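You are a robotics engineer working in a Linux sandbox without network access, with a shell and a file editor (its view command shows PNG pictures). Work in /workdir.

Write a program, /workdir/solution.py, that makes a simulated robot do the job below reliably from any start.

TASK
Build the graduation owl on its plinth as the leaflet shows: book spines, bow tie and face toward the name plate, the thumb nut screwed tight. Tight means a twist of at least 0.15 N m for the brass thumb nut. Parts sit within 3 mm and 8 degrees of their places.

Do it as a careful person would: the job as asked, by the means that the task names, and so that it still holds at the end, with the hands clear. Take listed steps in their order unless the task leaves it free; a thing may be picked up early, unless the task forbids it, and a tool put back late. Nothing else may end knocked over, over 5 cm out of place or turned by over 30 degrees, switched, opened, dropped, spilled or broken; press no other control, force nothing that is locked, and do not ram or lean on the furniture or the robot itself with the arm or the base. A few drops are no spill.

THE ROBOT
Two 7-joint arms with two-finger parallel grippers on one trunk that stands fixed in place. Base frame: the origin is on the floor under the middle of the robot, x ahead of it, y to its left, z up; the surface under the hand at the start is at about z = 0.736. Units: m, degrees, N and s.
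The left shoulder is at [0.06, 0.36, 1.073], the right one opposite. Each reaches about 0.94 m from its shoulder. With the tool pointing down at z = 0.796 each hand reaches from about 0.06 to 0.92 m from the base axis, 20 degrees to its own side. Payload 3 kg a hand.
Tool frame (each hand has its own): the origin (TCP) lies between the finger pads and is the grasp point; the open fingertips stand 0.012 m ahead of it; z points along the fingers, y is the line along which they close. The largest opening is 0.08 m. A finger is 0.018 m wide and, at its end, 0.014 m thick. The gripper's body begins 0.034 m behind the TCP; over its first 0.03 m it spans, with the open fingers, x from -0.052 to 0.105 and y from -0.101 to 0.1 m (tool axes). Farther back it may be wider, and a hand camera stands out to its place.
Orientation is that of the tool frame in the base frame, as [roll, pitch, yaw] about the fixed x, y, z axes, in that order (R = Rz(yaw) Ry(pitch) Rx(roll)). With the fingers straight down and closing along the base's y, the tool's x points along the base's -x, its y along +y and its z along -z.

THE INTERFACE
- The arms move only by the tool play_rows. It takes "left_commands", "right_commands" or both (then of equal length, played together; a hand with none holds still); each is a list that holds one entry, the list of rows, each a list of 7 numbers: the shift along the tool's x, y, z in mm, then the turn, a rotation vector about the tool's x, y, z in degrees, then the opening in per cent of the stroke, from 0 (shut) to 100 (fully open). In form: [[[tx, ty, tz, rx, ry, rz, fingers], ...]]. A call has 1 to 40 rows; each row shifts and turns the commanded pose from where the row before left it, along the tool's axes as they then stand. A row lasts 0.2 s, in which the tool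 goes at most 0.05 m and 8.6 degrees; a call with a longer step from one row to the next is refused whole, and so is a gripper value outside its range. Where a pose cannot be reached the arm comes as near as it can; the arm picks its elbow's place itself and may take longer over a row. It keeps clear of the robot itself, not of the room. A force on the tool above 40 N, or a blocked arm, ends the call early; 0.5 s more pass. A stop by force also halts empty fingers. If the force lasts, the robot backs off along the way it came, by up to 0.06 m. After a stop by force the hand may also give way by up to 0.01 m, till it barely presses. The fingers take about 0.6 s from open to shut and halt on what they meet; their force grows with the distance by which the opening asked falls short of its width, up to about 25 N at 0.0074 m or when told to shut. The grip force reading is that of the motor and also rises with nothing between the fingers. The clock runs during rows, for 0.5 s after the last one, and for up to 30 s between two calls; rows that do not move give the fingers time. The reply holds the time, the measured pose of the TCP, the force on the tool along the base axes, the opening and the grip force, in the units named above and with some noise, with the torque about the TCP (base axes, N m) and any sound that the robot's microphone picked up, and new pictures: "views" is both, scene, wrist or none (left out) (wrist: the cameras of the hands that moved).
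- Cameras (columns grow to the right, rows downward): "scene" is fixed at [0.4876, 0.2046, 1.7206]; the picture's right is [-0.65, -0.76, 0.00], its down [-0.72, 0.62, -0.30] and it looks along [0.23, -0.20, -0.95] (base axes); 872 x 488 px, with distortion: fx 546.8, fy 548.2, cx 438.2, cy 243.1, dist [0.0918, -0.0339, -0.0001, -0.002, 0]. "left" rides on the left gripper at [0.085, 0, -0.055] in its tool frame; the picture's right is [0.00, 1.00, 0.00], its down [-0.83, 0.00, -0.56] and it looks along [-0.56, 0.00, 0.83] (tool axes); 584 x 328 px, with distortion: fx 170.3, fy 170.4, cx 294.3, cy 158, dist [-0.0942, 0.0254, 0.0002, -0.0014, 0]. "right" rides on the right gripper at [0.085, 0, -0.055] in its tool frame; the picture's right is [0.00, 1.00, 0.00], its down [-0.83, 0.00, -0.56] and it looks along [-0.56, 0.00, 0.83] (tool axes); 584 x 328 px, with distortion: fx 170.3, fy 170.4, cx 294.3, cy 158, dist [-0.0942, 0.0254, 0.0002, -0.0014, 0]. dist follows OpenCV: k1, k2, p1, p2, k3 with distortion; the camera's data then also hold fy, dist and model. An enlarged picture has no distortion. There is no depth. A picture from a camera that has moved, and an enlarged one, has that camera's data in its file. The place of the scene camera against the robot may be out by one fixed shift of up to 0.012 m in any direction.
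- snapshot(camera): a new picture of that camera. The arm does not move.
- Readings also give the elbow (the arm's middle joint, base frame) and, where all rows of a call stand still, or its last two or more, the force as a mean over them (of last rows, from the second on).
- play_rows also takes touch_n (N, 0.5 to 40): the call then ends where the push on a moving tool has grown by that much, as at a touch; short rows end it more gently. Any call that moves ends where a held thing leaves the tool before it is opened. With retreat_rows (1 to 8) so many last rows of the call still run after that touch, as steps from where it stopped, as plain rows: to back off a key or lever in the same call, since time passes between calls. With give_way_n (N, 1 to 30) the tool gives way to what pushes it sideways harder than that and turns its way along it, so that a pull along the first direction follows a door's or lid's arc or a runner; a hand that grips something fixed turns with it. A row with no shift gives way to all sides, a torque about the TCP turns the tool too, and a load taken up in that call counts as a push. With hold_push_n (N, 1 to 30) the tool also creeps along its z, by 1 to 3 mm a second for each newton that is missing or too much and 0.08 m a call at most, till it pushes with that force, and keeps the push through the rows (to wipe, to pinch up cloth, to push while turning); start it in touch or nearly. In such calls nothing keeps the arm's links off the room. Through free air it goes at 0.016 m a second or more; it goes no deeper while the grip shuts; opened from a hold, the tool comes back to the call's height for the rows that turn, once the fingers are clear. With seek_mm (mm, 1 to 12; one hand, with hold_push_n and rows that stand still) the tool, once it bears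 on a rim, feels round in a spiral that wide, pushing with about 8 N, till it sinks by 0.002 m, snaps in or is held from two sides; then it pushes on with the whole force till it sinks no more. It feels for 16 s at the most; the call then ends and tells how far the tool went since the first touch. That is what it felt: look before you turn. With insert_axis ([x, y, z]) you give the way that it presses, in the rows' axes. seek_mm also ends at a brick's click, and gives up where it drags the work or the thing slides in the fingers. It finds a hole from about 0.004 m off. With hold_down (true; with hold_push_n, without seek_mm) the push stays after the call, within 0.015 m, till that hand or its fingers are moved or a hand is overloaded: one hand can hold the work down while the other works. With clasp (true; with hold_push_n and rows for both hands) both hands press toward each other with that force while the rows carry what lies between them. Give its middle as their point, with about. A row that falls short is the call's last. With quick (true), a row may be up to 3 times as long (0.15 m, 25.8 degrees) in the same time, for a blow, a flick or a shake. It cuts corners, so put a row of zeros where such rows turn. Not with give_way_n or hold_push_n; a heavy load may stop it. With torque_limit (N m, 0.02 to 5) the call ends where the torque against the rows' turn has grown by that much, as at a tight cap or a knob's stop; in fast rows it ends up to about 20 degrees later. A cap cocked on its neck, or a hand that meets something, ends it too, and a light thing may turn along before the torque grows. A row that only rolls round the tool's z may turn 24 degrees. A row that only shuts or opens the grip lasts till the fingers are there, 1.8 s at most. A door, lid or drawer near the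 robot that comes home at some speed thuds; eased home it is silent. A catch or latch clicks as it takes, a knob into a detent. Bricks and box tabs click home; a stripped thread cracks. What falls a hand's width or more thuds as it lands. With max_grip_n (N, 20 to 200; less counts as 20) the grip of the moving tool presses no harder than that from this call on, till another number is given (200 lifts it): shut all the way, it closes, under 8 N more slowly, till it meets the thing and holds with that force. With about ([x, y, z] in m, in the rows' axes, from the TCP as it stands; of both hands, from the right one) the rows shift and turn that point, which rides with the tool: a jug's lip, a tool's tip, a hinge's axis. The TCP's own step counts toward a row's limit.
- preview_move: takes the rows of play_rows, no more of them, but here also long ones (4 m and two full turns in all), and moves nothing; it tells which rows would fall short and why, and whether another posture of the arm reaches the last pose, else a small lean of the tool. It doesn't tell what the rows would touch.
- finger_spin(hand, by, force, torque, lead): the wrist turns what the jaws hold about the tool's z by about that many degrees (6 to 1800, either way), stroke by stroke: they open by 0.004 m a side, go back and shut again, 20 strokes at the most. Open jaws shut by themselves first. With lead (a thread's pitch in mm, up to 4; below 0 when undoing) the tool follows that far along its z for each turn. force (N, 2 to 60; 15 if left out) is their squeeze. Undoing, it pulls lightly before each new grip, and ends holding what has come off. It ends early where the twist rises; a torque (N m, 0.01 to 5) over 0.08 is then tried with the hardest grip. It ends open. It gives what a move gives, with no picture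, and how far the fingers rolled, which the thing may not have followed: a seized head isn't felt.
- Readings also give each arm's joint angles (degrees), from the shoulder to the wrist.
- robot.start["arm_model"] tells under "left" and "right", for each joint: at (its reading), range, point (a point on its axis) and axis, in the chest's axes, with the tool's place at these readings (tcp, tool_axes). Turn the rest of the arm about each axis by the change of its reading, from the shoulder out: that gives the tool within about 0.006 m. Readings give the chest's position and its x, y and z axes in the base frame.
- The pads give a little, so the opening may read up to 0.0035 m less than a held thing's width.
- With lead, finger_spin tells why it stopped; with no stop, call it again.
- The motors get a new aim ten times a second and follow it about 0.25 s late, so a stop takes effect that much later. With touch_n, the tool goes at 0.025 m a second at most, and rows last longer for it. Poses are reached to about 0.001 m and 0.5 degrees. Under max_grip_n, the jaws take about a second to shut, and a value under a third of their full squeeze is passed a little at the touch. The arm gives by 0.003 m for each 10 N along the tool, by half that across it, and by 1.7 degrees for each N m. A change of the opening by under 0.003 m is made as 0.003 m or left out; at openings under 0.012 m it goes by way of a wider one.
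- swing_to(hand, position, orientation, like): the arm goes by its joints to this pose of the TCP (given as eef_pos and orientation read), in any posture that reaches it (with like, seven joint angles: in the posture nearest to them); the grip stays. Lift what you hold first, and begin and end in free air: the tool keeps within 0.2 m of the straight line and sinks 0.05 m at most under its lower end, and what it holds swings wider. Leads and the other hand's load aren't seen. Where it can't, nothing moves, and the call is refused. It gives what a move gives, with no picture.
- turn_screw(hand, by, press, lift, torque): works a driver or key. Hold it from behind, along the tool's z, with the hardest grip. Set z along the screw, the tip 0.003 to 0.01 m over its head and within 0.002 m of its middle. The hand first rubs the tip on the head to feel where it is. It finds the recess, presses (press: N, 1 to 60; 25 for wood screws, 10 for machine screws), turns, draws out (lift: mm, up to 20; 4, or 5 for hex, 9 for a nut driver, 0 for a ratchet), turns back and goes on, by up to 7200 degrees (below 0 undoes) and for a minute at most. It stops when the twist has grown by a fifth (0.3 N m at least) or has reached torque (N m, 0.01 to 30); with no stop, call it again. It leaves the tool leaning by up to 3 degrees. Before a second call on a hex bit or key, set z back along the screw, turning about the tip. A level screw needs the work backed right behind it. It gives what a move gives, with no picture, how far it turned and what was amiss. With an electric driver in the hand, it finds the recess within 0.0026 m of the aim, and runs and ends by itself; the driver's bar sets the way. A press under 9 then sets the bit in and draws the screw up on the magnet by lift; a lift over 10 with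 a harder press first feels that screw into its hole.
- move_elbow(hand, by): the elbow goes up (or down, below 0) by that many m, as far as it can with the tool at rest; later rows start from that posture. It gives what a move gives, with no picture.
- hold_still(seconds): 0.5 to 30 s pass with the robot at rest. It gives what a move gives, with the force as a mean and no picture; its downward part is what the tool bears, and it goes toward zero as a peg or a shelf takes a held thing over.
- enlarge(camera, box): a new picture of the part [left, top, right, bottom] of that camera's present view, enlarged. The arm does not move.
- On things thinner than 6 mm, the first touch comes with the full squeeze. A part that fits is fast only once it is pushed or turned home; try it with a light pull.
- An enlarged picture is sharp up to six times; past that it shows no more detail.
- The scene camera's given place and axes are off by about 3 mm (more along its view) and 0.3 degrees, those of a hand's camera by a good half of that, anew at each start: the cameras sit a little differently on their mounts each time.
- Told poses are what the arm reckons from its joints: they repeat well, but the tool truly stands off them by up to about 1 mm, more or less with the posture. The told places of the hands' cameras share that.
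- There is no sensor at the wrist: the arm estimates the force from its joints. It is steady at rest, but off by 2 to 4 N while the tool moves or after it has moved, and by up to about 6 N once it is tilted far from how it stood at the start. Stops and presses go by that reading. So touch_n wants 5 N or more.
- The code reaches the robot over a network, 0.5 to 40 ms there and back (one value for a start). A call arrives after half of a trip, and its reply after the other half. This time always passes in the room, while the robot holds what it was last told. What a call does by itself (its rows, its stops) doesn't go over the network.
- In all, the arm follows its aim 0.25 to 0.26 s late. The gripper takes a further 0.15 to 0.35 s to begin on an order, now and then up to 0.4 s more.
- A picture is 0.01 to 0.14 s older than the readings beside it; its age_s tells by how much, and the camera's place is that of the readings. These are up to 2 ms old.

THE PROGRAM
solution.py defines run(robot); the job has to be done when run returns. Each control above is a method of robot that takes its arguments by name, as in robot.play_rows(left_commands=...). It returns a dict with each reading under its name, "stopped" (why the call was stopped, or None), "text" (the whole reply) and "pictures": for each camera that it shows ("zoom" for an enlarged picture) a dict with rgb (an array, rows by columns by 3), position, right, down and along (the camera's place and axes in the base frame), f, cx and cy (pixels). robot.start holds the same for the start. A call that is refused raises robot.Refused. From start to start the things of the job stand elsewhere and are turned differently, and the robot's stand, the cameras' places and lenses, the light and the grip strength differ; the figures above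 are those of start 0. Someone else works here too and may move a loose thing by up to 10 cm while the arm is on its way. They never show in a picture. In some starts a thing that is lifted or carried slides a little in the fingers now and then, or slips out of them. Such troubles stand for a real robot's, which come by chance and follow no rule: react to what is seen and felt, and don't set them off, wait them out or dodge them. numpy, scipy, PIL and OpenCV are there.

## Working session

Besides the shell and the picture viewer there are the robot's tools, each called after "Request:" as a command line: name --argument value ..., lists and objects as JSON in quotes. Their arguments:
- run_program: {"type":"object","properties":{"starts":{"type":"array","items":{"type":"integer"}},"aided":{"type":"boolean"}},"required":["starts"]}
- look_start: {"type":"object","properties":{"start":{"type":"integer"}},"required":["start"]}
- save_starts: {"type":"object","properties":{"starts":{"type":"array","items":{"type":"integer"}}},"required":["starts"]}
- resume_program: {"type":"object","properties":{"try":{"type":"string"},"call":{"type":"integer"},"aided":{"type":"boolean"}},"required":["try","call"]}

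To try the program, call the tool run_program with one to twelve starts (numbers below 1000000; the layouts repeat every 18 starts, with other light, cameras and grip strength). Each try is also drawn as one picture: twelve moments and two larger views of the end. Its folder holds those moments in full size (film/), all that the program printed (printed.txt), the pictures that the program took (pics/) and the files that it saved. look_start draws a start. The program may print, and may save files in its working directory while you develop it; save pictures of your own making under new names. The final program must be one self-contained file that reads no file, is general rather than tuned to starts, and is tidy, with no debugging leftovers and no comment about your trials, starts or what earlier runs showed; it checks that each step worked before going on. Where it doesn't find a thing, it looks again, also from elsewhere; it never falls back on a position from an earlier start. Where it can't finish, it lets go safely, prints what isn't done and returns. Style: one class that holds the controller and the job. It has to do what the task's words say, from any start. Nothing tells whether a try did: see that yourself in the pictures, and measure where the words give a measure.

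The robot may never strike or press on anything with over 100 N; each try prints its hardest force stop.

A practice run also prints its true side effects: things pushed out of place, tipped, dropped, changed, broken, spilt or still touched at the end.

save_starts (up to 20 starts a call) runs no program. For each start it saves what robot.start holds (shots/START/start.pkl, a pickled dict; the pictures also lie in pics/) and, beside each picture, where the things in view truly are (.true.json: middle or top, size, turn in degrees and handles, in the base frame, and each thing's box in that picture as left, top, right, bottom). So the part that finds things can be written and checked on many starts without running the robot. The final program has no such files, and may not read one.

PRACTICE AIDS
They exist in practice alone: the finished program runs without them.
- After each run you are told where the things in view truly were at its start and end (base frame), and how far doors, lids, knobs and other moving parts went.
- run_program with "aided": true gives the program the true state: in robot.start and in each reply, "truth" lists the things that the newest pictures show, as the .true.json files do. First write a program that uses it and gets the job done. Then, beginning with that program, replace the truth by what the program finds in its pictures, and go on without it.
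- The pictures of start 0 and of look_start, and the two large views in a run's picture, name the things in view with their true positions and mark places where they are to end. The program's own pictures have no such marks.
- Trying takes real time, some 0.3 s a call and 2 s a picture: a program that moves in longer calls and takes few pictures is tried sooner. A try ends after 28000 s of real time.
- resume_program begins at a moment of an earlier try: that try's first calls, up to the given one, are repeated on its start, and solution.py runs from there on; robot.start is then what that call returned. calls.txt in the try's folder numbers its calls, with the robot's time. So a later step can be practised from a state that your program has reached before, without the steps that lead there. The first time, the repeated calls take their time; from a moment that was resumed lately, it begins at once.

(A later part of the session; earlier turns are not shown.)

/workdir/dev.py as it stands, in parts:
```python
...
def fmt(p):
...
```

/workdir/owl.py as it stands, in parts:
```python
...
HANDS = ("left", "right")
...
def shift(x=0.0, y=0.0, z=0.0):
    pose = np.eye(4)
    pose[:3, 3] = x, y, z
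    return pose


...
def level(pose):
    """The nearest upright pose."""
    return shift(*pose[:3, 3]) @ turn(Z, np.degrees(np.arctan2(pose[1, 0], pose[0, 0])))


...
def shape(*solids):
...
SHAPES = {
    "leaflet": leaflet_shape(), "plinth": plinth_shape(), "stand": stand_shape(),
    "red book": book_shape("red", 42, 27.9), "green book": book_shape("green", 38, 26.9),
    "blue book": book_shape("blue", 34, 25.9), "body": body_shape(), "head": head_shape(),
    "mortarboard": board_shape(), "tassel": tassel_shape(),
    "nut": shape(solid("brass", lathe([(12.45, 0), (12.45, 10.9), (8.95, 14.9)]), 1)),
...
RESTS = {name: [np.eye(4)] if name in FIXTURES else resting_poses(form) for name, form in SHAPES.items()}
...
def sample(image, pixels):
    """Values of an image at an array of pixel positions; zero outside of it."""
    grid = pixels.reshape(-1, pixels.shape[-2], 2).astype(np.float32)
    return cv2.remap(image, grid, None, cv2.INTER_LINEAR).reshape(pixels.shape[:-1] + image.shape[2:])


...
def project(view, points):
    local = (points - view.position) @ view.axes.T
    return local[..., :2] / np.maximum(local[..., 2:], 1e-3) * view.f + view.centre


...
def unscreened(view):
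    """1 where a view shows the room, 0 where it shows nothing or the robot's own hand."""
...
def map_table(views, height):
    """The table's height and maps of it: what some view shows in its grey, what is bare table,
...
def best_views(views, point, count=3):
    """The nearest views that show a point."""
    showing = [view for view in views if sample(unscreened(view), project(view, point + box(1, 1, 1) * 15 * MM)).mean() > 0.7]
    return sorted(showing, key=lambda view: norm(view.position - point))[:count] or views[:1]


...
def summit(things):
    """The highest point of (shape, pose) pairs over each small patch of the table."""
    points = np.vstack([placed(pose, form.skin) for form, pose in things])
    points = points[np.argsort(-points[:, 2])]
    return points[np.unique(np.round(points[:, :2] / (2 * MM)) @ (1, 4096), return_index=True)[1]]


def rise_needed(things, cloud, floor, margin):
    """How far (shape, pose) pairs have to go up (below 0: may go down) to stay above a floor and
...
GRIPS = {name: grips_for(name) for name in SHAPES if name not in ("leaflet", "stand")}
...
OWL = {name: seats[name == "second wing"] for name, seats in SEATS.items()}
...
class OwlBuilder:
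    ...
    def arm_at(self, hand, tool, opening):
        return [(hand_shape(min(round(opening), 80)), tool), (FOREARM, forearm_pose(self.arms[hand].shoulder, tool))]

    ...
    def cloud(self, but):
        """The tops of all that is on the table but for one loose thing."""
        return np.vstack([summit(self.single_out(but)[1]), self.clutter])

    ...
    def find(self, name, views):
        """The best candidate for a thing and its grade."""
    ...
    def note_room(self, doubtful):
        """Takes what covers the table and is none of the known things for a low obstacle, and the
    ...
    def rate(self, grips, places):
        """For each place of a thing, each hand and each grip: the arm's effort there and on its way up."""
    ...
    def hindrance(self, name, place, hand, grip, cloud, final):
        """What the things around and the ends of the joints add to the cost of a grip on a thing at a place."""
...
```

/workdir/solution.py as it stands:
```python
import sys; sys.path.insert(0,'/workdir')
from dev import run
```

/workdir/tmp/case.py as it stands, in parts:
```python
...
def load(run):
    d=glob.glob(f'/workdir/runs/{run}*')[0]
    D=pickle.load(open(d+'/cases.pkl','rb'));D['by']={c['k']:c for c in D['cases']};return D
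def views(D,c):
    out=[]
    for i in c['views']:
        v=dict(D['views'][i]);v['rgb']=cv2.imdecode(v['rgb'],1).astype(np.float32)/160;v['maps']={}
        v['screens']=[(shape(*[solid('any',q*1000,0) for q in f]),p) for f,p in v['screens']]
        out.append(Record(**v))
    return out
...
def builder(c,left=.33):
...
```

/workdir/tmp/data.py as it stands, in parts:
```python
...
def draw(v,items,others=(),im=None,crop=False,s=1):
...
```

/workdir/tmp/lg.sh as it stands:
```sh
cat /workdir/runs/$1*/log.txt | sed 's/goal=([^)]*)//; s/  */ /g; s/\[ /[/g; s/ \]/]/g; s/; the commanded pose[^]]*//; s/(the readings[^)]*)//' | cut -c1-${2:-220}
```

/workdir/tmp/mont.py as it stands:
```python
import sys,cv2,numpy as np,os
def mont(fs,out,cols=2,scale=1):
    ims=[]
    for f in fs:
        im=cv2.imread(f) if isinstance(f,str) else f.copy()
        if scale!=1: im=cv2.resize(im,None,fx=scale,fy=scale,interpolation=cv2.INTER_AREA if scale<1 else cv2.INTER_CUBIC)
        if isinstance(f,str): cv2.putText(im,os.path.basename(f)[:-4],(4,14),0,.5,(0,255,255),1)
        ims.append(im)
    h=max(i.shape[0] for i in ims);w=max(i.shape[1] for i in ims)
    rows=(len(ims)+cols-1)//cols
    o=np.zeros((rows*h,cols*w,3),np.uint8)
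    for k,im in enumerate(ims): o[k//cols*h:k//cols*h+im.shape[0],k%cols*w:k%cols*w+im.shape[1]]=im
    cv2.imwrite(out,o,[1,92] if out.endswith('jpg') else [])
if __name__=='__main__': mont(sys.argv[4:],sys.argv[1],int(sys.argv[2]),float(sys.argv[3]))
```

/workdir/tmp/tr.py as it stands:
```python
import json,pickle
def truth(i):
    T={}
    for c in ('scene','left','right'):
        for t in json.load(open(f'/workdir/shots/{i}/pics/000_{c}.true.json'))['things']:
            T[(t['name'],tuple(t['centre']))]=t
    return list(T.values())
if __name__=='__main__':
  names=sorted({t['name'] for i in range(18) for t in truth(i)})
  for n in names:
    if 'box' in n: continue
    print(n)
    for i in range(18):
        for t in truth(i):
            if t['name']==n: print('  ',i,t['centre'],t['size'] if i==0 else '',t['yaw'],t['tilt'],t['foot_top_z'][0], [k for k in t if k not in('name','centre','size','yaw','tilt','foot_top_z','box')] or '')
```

View /workdir/tmp/m.jpg

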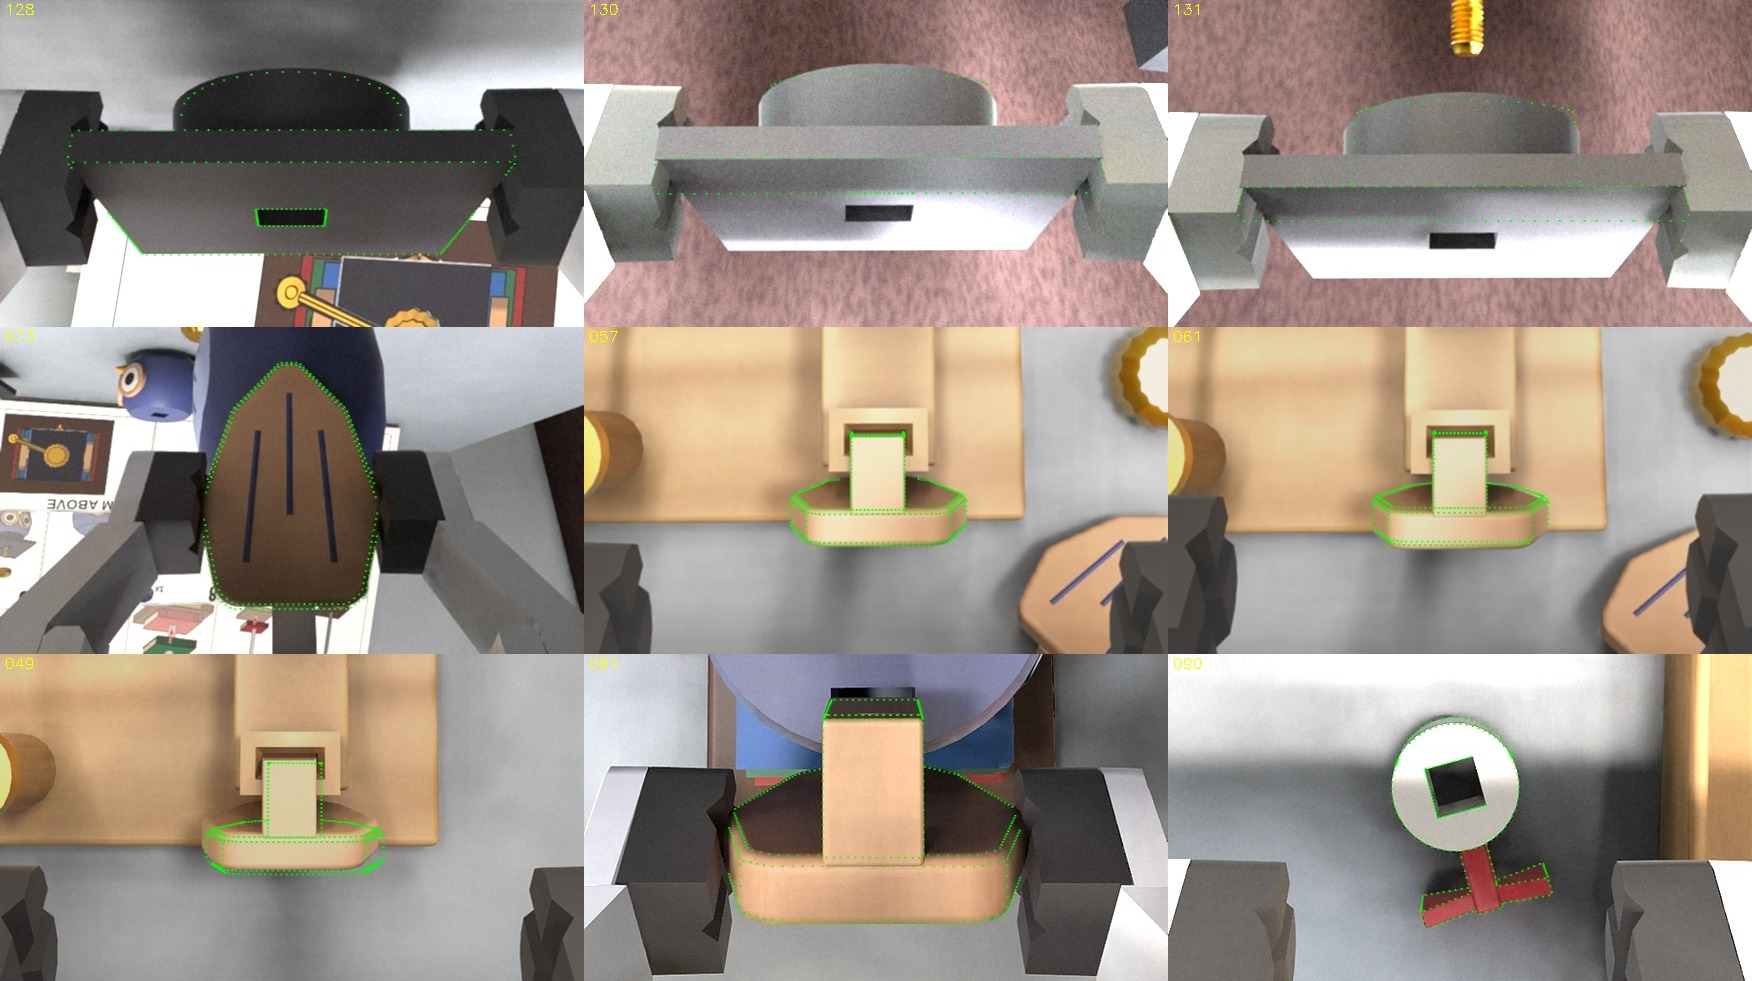

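```bash
cd /workdir; python - <<'EOF'
import json,glob,numpy as np
for s in range(36):
    T={}
    for f in glob.glob(f'/workdir/shots/{s}/**/*.true.json',recursive=True):
        J=json.load(open(f)); J=J if isinstance(J,list) else J.get('things',J)
        for t in J: T[t['name']]=t
    o=[(n,t['centre'],t.get('size'),t['yaw']) for n,t in T.items() if not any(w in n for w in('owl ','book','collar','mortar','tassel','nut','stand')+(('crayon','raisin','sticker') if s else ()))]
    if o: print(s,o)
EOF
cat tmp/p1.py; sed -n 1,60p tmp/data.py; ls tmp/*.pkl tmp/surv* 2>/dev/null | head
```

```text
0 [('crayon box', [0.571, -0.331, 0.749], [0.06, 0.04, 0.026], -97.0), ('raisin box', [0.564, -0.426, 0.749], [0.06, 0.04, 0.026], -94.0), ('sticker box', [0.557, -0.521, 0.749], [0.06, 0.04, 0.026], -91.0)]
8 [('gift tray', [0.804, -0.324, 0.76], [0.27, 0.36, 0.03], -93.0)]
10 [('folded yellow t-shirt', [0.856, -0.331, 0.775], [0.189, 0.229, 0.021], -88.0)]
11 [('gift tray', [0.813, -0.51, 0.762], [0.27, 0.36, 0.03], -92.0)]
12 [('gift tray', [0.897, -0.226, 0.754], [0.27, 0.36, 0.03], -83.0)]
13 [('folded yellow t-shirt', [0.871, -0.349, 0.77], [0.189, 0.229, 0.021], -90.0)]
17 [('gift tray', [0.804, -0.379, 0.764], [0.27, 0.36, 0.03], -89.0)]
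24 [('gift tray', [0.835, -0.359, 0.765], [0.27, 0.36, 0.03], -93.0)]
25 [('folded yellow t-shirt', [0.897, -0.321, 0.781], [0.189, 0.229, 0.021], -82.0)]
32 [('gift tray', [0.832, -0.364, 0.76], [0.27, 0.36, 0.03], -89.0)]
34 [('gift tray', [0.801, -0.417, 0.764], [0.27, 0.36, 0.03], -96.0)]
35 [('folded yellow t-shirt', [0.846, -0.375, 0.775], [0.189, 0.229, 0.021], -88.0)]
from data import *
import tr,re
SH={'left':np.array([.06,.36,1.073]),'right':np.array([.06,-.36,1.073])}
built=[(SHAPES['plinth'],np.eye(4))];DROP={}
for n,seats in SEATS.items():
    cloud=summit(built);t=time.time();G=GRIPS[n];s=seats[n=='second wing']
    d=np.array([max(rise_needed([(hand_shape(round(w)),s@g.pose)],cloud,0,MM) for w in(g.width,min(80,g.width+12))) for g in G])*1000
    DROP[n]=d;built.append((SHAPES[n],s))
    o={}
    for g,x in zip(G,d):
        lean=round(np.degrees(np.arctan2(g.pose[2,0],-g.pose[2,2])));o[lean]=min(o.get(lean,999),round(x))
    print(n,len(G),len(cloud),f'{(time.time()-t)/len(G)/2*1000:.1f}ms',{k:v for k,v in sorted(o.items()) if abs(k)<91})
for i in range(36):
    T=[];seen=set()
    for t in tr.truth(i):
        if t['name'] in NAMES: T.append(tpose(t)+(t['tilt'],))
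    P=dict((n,p) for n,p,_ in T)
    if 'plinth' not in P: continue
    out=[]
    for n,p,tilt in T:
        if n not in SEATS: continue
        G=GRIPS[n];GP=np.array([g.pose for g in G]);gc=np.array([g.cost for g in G]);d=np.maximum(DROP[n],0)
        if n=='nut': d=np.where(GP[:,2,2]<-.999,0,999)
        low=np.array([placed(p@g.pose,hand_shape(60).corners)[:,2].min() for g in G])>P['plinth'][2,3]-.0005
        A=np.array([np.where(low,strain(h,SH[h],p@GP),np.inf) for h in HANDS]);B=np.array([[strain(h,SH[h],P['plinth']@s@GP)+strain(h,SH[h],at(z=200)@shift(z=-s[2,3])@P['plinth']@s@GP)*0.01 for h in HANDS] for s in SEATS[n]])
        Bg=B+np.where(d<(25 if n!='wing' else 1),0,np.inf)
        if n=='wing':
            out.append('w'+('!P' if not np.isfinite(A.min()) else '')+''.join('.' if np.isfinite((A+b).min()) else 'r' if np.isfinite(b.min()) else 'X' for b in Bg))
        else: out.append(n[:2]+('!P' if not np.isfinite(A.min()) else '.' if np.isfinite((A+Bg).min()) else 'r' if np.isfinite(Bg.min()) else 'X'))
    print(i,P['plinth'][:2,3],round(rotvec(P['plinth'])[2]),' '.join(out))
import sys; sys.path[:0]=['/workdir','/workdir/tmp']
import pickle,time
from owl import *
from mont import mont
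np.set_printoptions(precision=2,suppress=True,linewidth=170)
NAMES={'owl plinth':'plinth','red wooden book':'red book','green wooden book':'green book','blue wooden book':'blue book','owl body':'body','owl wing':'wing','bow tie collar':'collar','owl head':'head','mortarboard':'mortarboard','gold tassel':'tassel','brass thumb nut':'nut','wing stand':'stand','owl leaflet':'leaflet'}
def tpose(t):
    n=NAMES[t['name']]; m=SHAPES[n].middle
    if n=='leaflet': m=np.array([0,.0965,.1325])
    return n,shift(*t['centre'])@turn(Z,t['yaw'])@shift(*-m)
def survey(i):
    S=pickle.load(open(f'/workdir/runs/009_start{i}/survey.pkl','rb'))
    T=[tpose(t) for t in S['truth'].values() if t['name'] in NAMES and t['tilt']<3]
    return S,T
def close():
    L=[l for l in pickle.load(open('/workdir/runs/004_start9/log.pkl','rb')) if 'dist' not in l[2]]
    def F(n,x,y,yaw,z=0):
        m=SHAPES[n].middle; return shift(x,y,.731+z)@turn(Z,yaw)@shift(-m[0],-m[1],0)
    return {n:(F(n,*a),L[i:j]) for n,a,i,j in [('red book',(.554,.433,12),0,5),('body',(.666,.517,-21),5,10),('head',(.697,.432,-3),10,15),('wing',(.669,.356,24),15,20),('collar',(.616,.169,61),20,25),('nut',(.669,-.037,0),25,30),('tassel',(.669,.067,-96,.046),30,35),('mortarboard',(.763,.032,169),35,39),('plinth',(.73,.178,-36),41,51)]}
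def show(v): return np.clip(v.rgb[...,::-1]*165,0,255).astype(np.uint8).copy()
def draw(v,items,others=(),im=None,crop=False,s=1):
    im=show(v) if im is None else im
    if s!=1: im=cv2.resize(im,None,fx=s,fy=s,interpolation=cv2.INTER_CUBIC)
    for form,pose in items:
        p=visible_edges(form,pose,v,others,2000)[0]
        for u in (project(v,p)+.5)*s-.5: cv2.circle(im,tuple(np.round(u*16).astype(int)),6,(0,255,0),-1,cv2.LINE_AA,4)
    if crop:
        q=project(v,placed(pose,form.corners))*s;c=(q.min(0)+q.max(0))/2
        im=cv2.getRectSubPix(im,(crop,crop),tuple(np.round(c)+.5))
    return im
def dif(a,b):
    return np.r_[(a[:3,3]-b[:3,3])*1000,rotvec(a@inv(b))]
def calib(S):
    off={}
    for h in HANDS:
        out=[]
        for hh,tool,op,z in S['fingers']:
            if hh!=h: continue
            f=pad_shape(op*1000);v=make_view(z)
            best=max((fit(f,tool@at(0,dy,dz),[v],(3,3,3,.01,.01,.01),reach=3*MM) for dy in(-2,0,2) for dz in (-2,0,2)),key=lambda a:a[1])
            out.append(-(inv(tool)@best[0])[:3,3])
        off[h]=out[0]
    return off
def sviews(S):
    off=calib(S)
    return [make_view(panorama(full,tiles),tool[:3,:3]@off[h],[(shape(*hand_shape(round(op*1000)).solids[:5]),tool)]) for h,tool,op,full,tiles in S['views']]
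tmp/col.pkl
tmp/off.pkl
```

View /workdir/runs/019_start10/film.png

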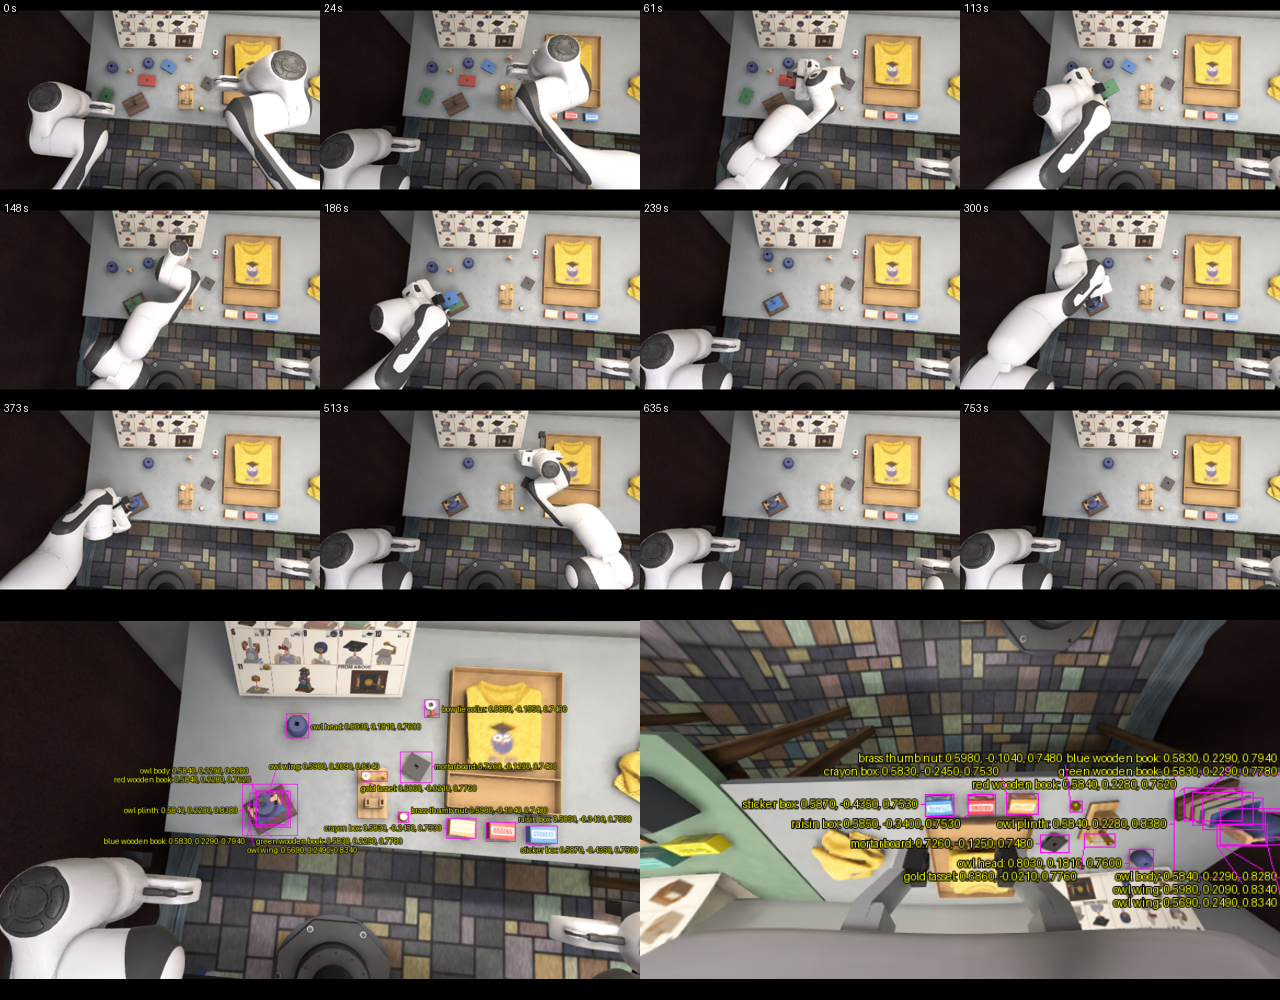

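```bash
cd /workdir; ls -d runs/009*; cat tmp/tr.py; cat runs/009_start0/solution.py | head -40
```

```text
runs/009_start0
runs/009_start1
runs/009_start2
runs/009_start3
runs/009_start4
runs/009_start5
import json,pickle
def truth(i):
    T={}
    for c in ('scene','left','right'):
        for t in json.load(open(f'/workdir/shots/{i}/pics/000_{c}.true.json'))['things']:
            T[(t['name'],tuple(t['centre']))]=t
    return list(T.values())
if __name__=='__main__':
  names=sorted({t['name'] for i in range(18) for t in truth(i)})
  for n in names:
    if 'box' in n: continue
    print(n)
    for i in range(18):
        for t in truth(i):
            if t['name']==n: print('  ',i,t['centre'],t['size'] if i==0 else '',t['yaw'],t['tilt'],t['foot_top_z'][0], [k for k in t if k not in('name','centre','size','yaw','tilt','foot_top_z','box')] or '')
import sys,io,contextlib; sys.path.insert(0,'/workdir')
from lib import *
def run(robot):
  with contextlib.redirect_stdout(open('log.txt','w')):
    d=Dev(robot); out={'views':[],'truth':{},'fingers':[],'stand':[]}
    def note(r):
        for t in r['truth']: out['truth'][(t['name'],tuple(t['centre']))]=dict(t,t=d.last['t'])
    note(robot.start)
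    def view(h):
        r=d.call('snapshot',camera=h);note(r);full=r['pictures'][h];tiles=[]
        for y in (0,112):
            for x in (0,182,364):
                r=d.call('enlarge',camera=h,box=[x,y,x+220,y+124]);note(r);tiles.append(r['pictures']['zoom'])
        out['views'].append((h,d.tool(h),d.last[h+'_opening'],full,tiles))
        st=[t for t in out['truth'].values() if t['name']=='wing stand']
        if st: out['stand'].append((h,d.tool(h),d.zoom(h,st[-1]['centre'],130,full)))
        w=int(90+d.last[h+'_opening']*1900)
        out['fingers'].append((h,d.tool(h),d.last[h+'_opening'],d.zoom(h,d.tool(h)[:3,3],w,full)))
    d.move('left',[0.56,0.42,1.03],down(0));d.move('right',[0.56,-0.32,1.03],down(0))
    view('left');view('right')
    d.move('left',[0.68,0.18,1.03],down(0),g=50);view('left')
    d.move('left',[0.56,0.42,1.03],down(0))
    d.move('right',[0.68,-0.08,1.03],down(0),g=25);view('right')
    pickle.dump(out,open('survey.pkl','wb'))
```

```bash
cd /workdir/tmp; cat >> case.py <<'EOF'
def states(run): return sorted(glob.glob(f'/workdir/runs/{run}/state*.pkl'),key=lambda f:int(f.split('state')[-1][:-4]))
def restored(run,k,cls=OwlBuilder):
    st=pickle.load(open('/workdir/shots/0/start.pkl','rb'));b=cls(Record(start=st,Refused=KeyError));b.reading=dict(st)
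    vars(b).update(pickle.load(open(states(run)[k],'rb')))
    if not b.sites: b.sites=[p[:2,3] for n,p in b.known.items() if n!='leaflet']
    return b
EOF
cat > t7.py <<'EOF'
from case import *
from dev import fmt
for run,n in(('019_start6','blue book'),('019_start4','collar'),('019_start10','collar')):
    b=restored(run,-1);G=GRIPS[n];c=b.rate(G,b.known[n])[0];cloud=b.cloud(n)
    print(run,n,fmt(b.known[n]),'leaflet',fmt(b.known.get('leaflet')),len(b.clutter))
    for k in np.argsort(c)[:7]:
        if np.isfinite(c[k]):
            h=HANDS[k//len(G)];g=G[k%len(G)];tool=b.known[n]@g.pose
            hit={m:round(rise_needed(b.arm_at(h,tool,g.width+8),summit([(SHAPES[m],p)]),0,.0015)*1000) for m,p in b.known.items() if m!=n}
            print(' ',h,fmt(g),'%.1f'%c[k],{m:v for m,v in hit.items() if v>0},b.hindrance(n,b.known[n],h,g,cloud,False))
    e=b.rate(G,b.known['plinth']@OWL[n])[0];print('  goal',np.sort(e)[:5])
EOF
python t7.py
```

```text
019_start6 blue book (884.7,15.2,743.5 y74.5 t0.6) leaflet (957.6,95.1,743.4 y-92.6 t5.1) 7561
  left grip(z[-0.  -0.6 -0.8] x[-0.  -0.8  0.6] at[ 0.  18.7 17.3]) 1.9 {'plinth': 86} inf
  left grip(z[-0.  -0.8 -0.6] x[-0.  -0.6  0.8] at[ 0.  19.3 17. ]) 2.4 {'plinth': 141, 'stand': 33, 'green book': 10, 'tassel': 6} inf
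  goal [0.  0.  0.  0.  0.1]
019_start4 collar (848.2,-18.2,738.9 y13.2 t0.0) leaflet (916.2,78.4,742.4 y-85.3 t6.3) 7166
  right grip(z[ 0.6 -0.  -0.8] x[ 0.8 -0.   0.6] at[-1.7 -7.4 17.8]) 0.8 {'plinth': 131, 'blue book': 22, 'body': 71, 'wing': 56, 'second wing': 59, 'green book': 7} inf
  right grip(z[ 0.5  0.  -0.8] x[-0.8  0.  -0.5] at[-1.6 -7.4 17.7]) 1.0 {'plinth': 125, 'blue book': 19, 'body': 67, 'wing': 50, 'second wing': 54, 'green book': 4} inf
  right grip(z[ 0.8 -0.  -0.6] x[ 0.6 -0.   0.8] at[-2.3 -7.4 17.5]) 2.4 {'plinth': 157, 'stand': 26, 'red book': 6, 'blue book': 37, 'body': 87, 'tassel': 3, 'wing': 79, 'second wing': 81, 'green book': 21} inf
  goal [0. 0. 0. 0. 0.]
019_start10 collar (892.9,-151.4,739.5 y-72.9 t0.0) leaflet (888.4,131.8,746.8 y-84.9 t6.7) 8680
  right grip(z[ 0.3  0.6 -0.7] x[0.3 0.6 0.7] at[-1.  -1.8 18.3]) 0.9 {} inf
  right grip(z[ 0.1  0.6 -0.8] x[0.2 0.8 0.6] at[-0.4 -1.7 18.3]) 0.9 {} 5
  right grip(z[ 0.   0.5 -0.8] x[-0.  -0.8 -0.5] at[-0.  -1.6 18.2]) 1.0 {} inf
  right grip(z[ 0.1  0.5 -0.8] x[-0.2 -0.8 -0.5] at[-0.4 -1.5 18.2]) 1.0 {} 5
  right grip(z[ 0.2  0.7 -0.7] x[0.2 0.7 0.7] at[-0.5 -2.  18.3]) 1.1 {} inf
  right grip(z[ 0.3  0.5 -0.8] x[0.4 0.7 0.6] at[-0.8 -1.5 18.3]) 1.1 {} 5
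  right grip(z[-0.1  0.5 -0.8] x[ 0.2 -0.8 -0.5] at[ 0.4 -1.5 18.2]) 1.1 {} inf
  goal [0. 0. 0. 0. 0.]
```

```bash
cd /workdir; sh tmp/lg.sh 019_start3 420 | sed -n '1,6p'; sh tmp/lg.sh 019_start3 150 | grep "plan.*wing" | head -8;  sh tmp/lg.sh 019_start4 420 | sed -n '4,7p'; cd tmp; python - <<'EOF'
from case import *
for r in('019_start4','019_start6','019_start10','019_start0'):
    b=restored(r,1);print((inv(level(b.known['leaflet']))@b.known['leaflet'])[:3,2],b.known['leaflet'][2,3]-b.table.z)
ims=[]
for r,n in(('019_start4','collar'),('019_start3','second wing'),('019_start6','second wing')):
    D=load(r);c=[c for c in D['cases'] if c['kind']=='survey'][0];V=views(D,c)
    p=c['known'].get(n,shift(.762,-.054,.75))
    for v in best_views(V,p[:3,3]): ims.append(draw(v,[(SHAPES[n],p)],crop=400,s=3))
mont(ims,'m.jpg',3)
EOF
```

```text
 0 0 SURVEY red book green book blue book body wing second wing collar head mortarboard tassel nut
 6 9 calibrate left [-1.1 -1.1 -2.1]
 27 22 calibrate right [-0.3 1.5 -0.5]
 50 29 identify 38s z0.7434 wall0.55 doubt ['nut', 'wing'] missing ['second wing'] #1 q1.31
 50 29 leaf plin[-2.5 -0.4 0.9 y-0 T0] stan[-0.7 0.4 1.4 y-0 T0] red [-2.1 -1.4 1.5 y0 T0] gree[-2.3 -1.0 1.5 y0 T0] blue[-2.7 -0.7 1.5 y-0 T0] body[-1.7 -1.7 1.5 y-0 T0] head[-1.9 -0.2 1.5 y-1 T0] mort[-2.4 0.7 1.5 y-1 T0] tass[-1.8 0.3 2.1 y-0 T0] nut[-0.8 0.6 0.9 y4 T0] coll[-0.5 -0.1 1.5 y-1 T0] wing[-0.2 0.6 -0.3 y-3 T67]
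 54 61 examine nut #2 q0.80 (555.1,-109.9,743.4 y4.9 t0.0) err[0.1 1.1 0.9 y-7 T0]
 265 377 plan wing -> cost=inf 0s
 265 377 plan wing -> cost=inf 0s
 265 377 plan second wing -> cost=9.26 hand=right grip=grip(z[-0.5 0. -0.9] x[-0.9 0. 0.5] at[2. 0. 32.9]) last=False 1s
 265 377 plan second wing -> cost=9.57 hand=right grip=grip(z[-0.5 0. -0.9] x[-0.9 0. 0.5] at[2. 0. 32.9]) last=False 1s
 265 377 plan wing -> cost=9.26 hand=right grip=grip(z[-0.5 0. -0.9] x[-0.9 0. 0.5] at[2. 0. 32.9]) last=False 1s
 276 397 plan wing -> cost=9.25 hand=right grip=grip(z[-0.5 0. -0.9] x[-0.9 0. 0.5] at[2.2 0.1 32.5]) last=False 0s
 293 418 plan wing -> cost=1.16 hand=right grip=grip(z[-0.7 0. -0.7] x[-0.7 0. 0.7] at[4.7 0. 32.4]) last=True 0s
 349 467 plan wing -> cost=1.37 hand=right grip=grip(z[-0.7 0. -0.7] x[-0.7 0. 0.7] at[4.7 0. 32.4]) last=True 0s
 50 29 identify 22s z0.7376 wall0.55 doubt ['collar'] missing [] #1 q1.38
 50 29 leaf plin[-1.3 -0.6 -0.9 y-0 T0] stan[-1.6 -1.2 -1.4 y0 T0] red [-1.1 -1.0 -1.4 y1 T0] gree[-1.0 -0.9 -1.4 y0 T0] blue[-0.4 -1.2 -1.4 y0 T0] body[-0.8 0.2 -1.4 y0 T0] head[-1.4 -0.9 -1.4 y-5 T0] mort[-1.2 -1.7 -1.4 y0 T0] tass[-0.4 -0.7 -0.7 y-0 T0] nut[-0.1 -0.6 -1.0 y-1 T0] coll[-9.3 33.8 -1.4 y-180 T0] wing[-1.0 -1.5 -1.3 y-0 T0] seco[-1.1 -0.6 -1.3 y-0 T0]
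 54 51 examine collar #2 q0.90 (849.6,-17.5,737.6 y13.6 t0.0) err[-8.6 34.3 -1.4 y180 T0]
 54 51 BRING_IN_REACH red book green book blue book body
[-0.    0.11  0.99] 0.004809736627260031
[0.   0.09 1.  ] 0.004906968206039974
[0.   0.12 0.99] 0.004578413126577252
[-0.    0.1   0.99] 0.005920788891830453
```

View /workdir/tmp/m.jpg

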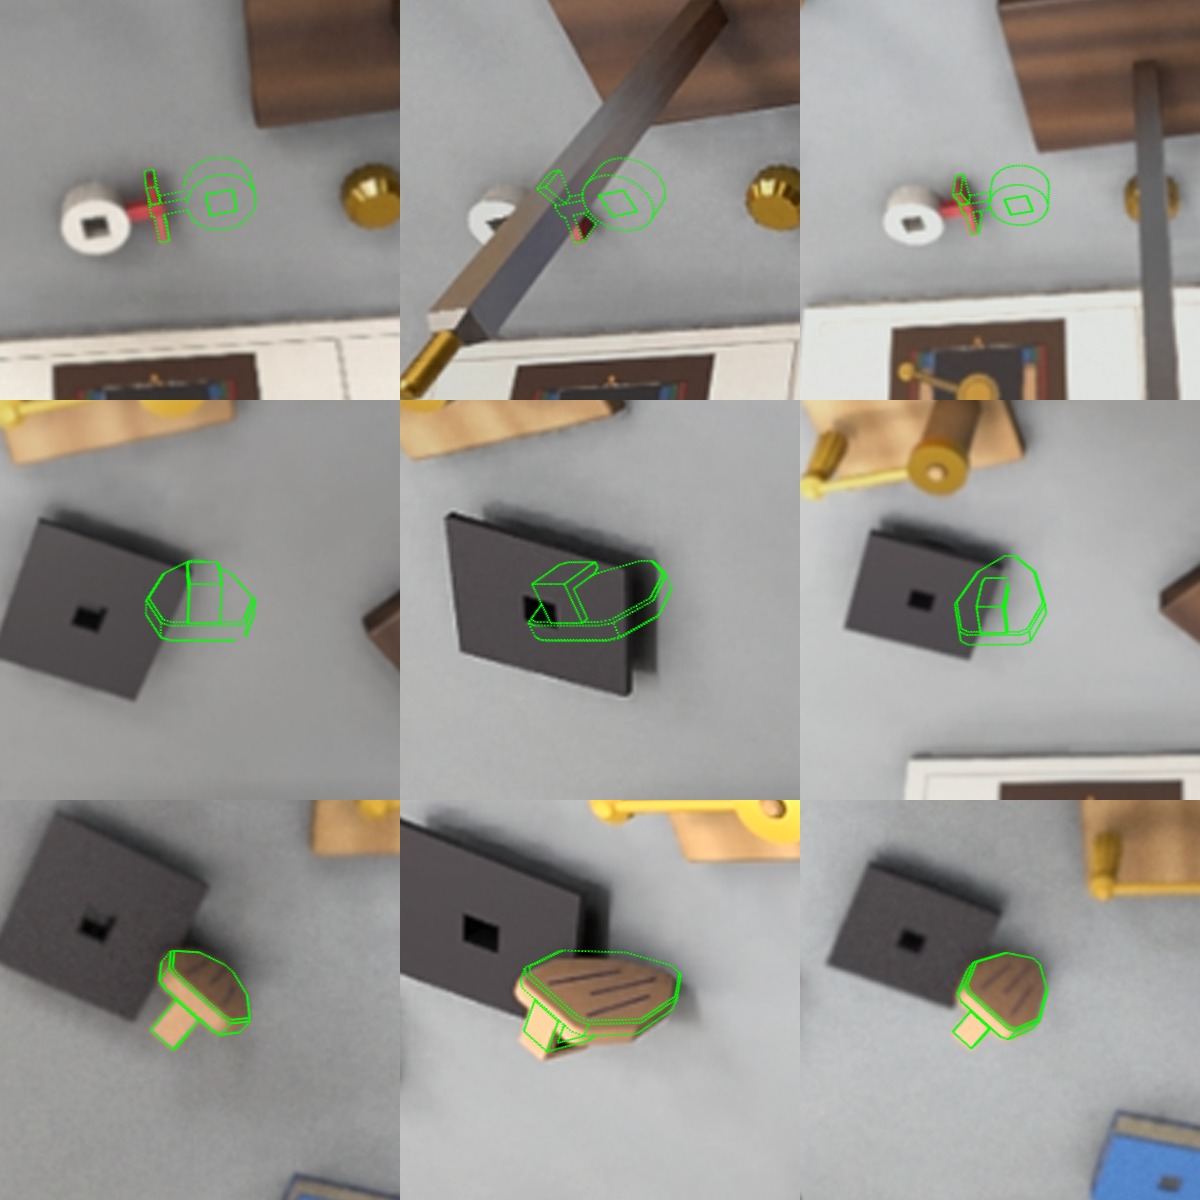

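```bash
cd /workdir/tmp; cat > maps.py <<'EOF'
from case import *
ims=[]
for r in sys.argv[1:]:
    r,k=r.split(':');D=load(r);c=[c for c in D['cases'] if c['kind']=='survey'][int(k)];V=views(D,c)
    b=builder(c);b.table=t=map_table(V,c['z']);b.note_room([])
    P=np.dstack([GRID,np.full(GRID.shape[:2],c['z'])]);im=np.zeros(GRID.shape[:2]+(3,));w=np.zeros(GRID.shape[:2])+1e-9
    for v in V:
        s=sample(unscreened(v),project(v,P))/norm(P-v.position,axis=-1)**6;im+=sample(v.rgb,project(v,P))*s[...,None];w+=s
    im=np.uint8(np.clip(im/w[...,None]*160,0,255))[...,::-1].copy()
    for m,col in((t.bulky,(0,0,255)),(t.bare,(0,255,0))): cv2.drawContours(im,cv2.findContours(np.uint8(m),cv2.RETR_LIST,1)[0],-1,col)
    for p in b.clutter[::5]: im[tuple(((p[:2]-GRID[0,0])/CELL).round().astype(int))]=(255,0,0) if p[2]<c['z']+.04 else (255,0,255)
    ims.append(cv2.resize(im[::-1,::-1],None,fx=1.3,fy=1.3))
mont(ims,'m.jpg',2)
EOF
python maps.py 019_start3:0 019_start3:1 019_start3:4 019_start10:0
```

```text
(no output)
```

View /workdir/tmp/m.jpg

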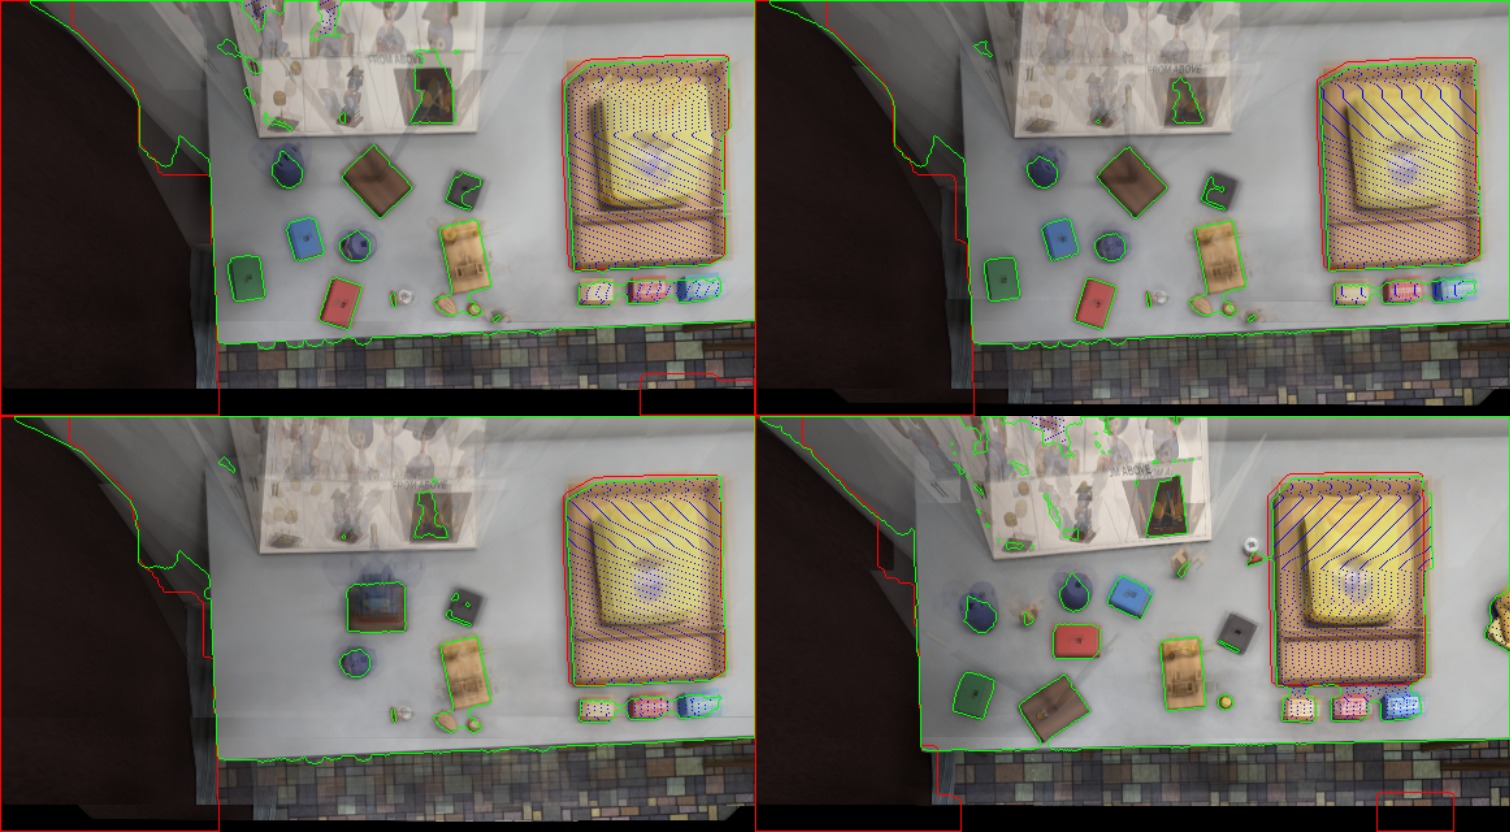

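```bash
cd /workdir/tmp; cat > t8.py <<'EOF'
from case import *
import owl
from dev import fmt
D=load('019_start3');S=[c for c in D['cases'] if c['kind']=='survey']
L=owl.locate
def loc(name,g,V,*a):
    r=L(name,g,V,*a);print('   cand',g[0][:2,3],'%.2f'%r[0],fmt(r[1]));return r
owl.locate=loc
ims=[]
for k,n in((0,'second wing'),(0,'nut'),(3,'nut')):
    c=S[k];V=views(D,c);b=builder(c);b.table=map_table(V,c['z']);b.known.pop(n,0);print(k,n,len(V));q,p=b.find(n,V)
    if k==0:
        for v in best_views(V,np.array([.556,-.08,.75])): ims.append(draw(v,[(SHAPES[n],p),(SHAPES['nut'],shift(.555,-.111,.743))],crop=400,s=2.5))
mont(ims,'m.jpg',3)
print([t for t in S[0]['truth']['wing']]);print([fmt(r) for r in RESTS['wing']])
EOF
python t8.py
```

```text
0 second wing 5
   cand [ 0.5 -0.2] 0.46 (536.3,-153.6,744.5 y27.6 t2.1)
   cand [ 0.6 -0.3] 0.13 (639.6,-305.0,737.4 y108.0 t10.6)
   cand [ 0.6 -0.3] -1.00 (560.0,-327.5,743.2 y0.0 t0.0)
   cand [ 0.7 -0.3] -1.00 (690.0,-280.0,743.2 y0.0 t0.0)
   cand [ 0.5 -0.2] 0.21 (534.9,-141.2,788.2 y-152.5 t148.7)
   cand [ 0.6 -0.3] 0.40 (634.3,-345.5,749.0 y-179.3 t79.7)
   cand [ 0.5 -0.3] -0.01 (555.3,-322.3,785.3 y-0.2 t143.3)
   cand [1.1 0.5] -1.00 (1118.8,452.5,746.8 y0.0 t90.0)
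0 nut 5
   cand [ 0.6 -0.1] 0.75 (554.1,-110.4,742.5 y1.5 t0.5)
   cand [ 0.5 -0.1] 0.33 (558.9,-107.9,753.1 y123.8 t90.4)
3 nut 5
   cand [ 0.6 -0.1] 0.70 (554.1,-110.3,742.8 y-0.0 t0.5)
   cand [ 0.5 -0.1] 0.34 (558.7,-108.0,752.6 y-54.2 t90.0)
[{'name': 'owl wing', 'centre': [0.558, -0.056, 0.75], 'size': [0.021, 0.036, 0.047], 'yaw': -78.0, 'tilt': 67, 'foot_top_z': [0.725, 0.775]}, {'name': 'owl wing', 'centre': [0.533, -0.157, 0.766], 'size': [0.021, 0.036, 0.047], 'yaw': 30.0, 'tilt': 0, 'foot_top_z': [0.742, 0.789]}]
['(0.0,0.0,-0.2 y0.0 t0.0)', '(0.0,0.0,3.4 y0.0 t90.0)', '(0.0,0.0,2.7 y0.0 t65.5)', '(0.0,0.0,7.9 y32.0 t77.3)', '(0.0,0.0,7.9 y-32.0 t77.3)', '(0.0,0.0,8.2 y-0.0 t72.5)', '(0.0,0.0,8.2 y0.0 t72.5)', '(0.0,0.0,25.4 y0.0 t106.1)', '(0.0,0.0,25.4 y-0.0 t106.1)', '(0.0,0.0,46.5 y180.0 t180.0)', '(0.0,0.0,44.4 y-40.4 t145.7)', '(0.0,0.0,44.4 y40.4 t145.7)']
```

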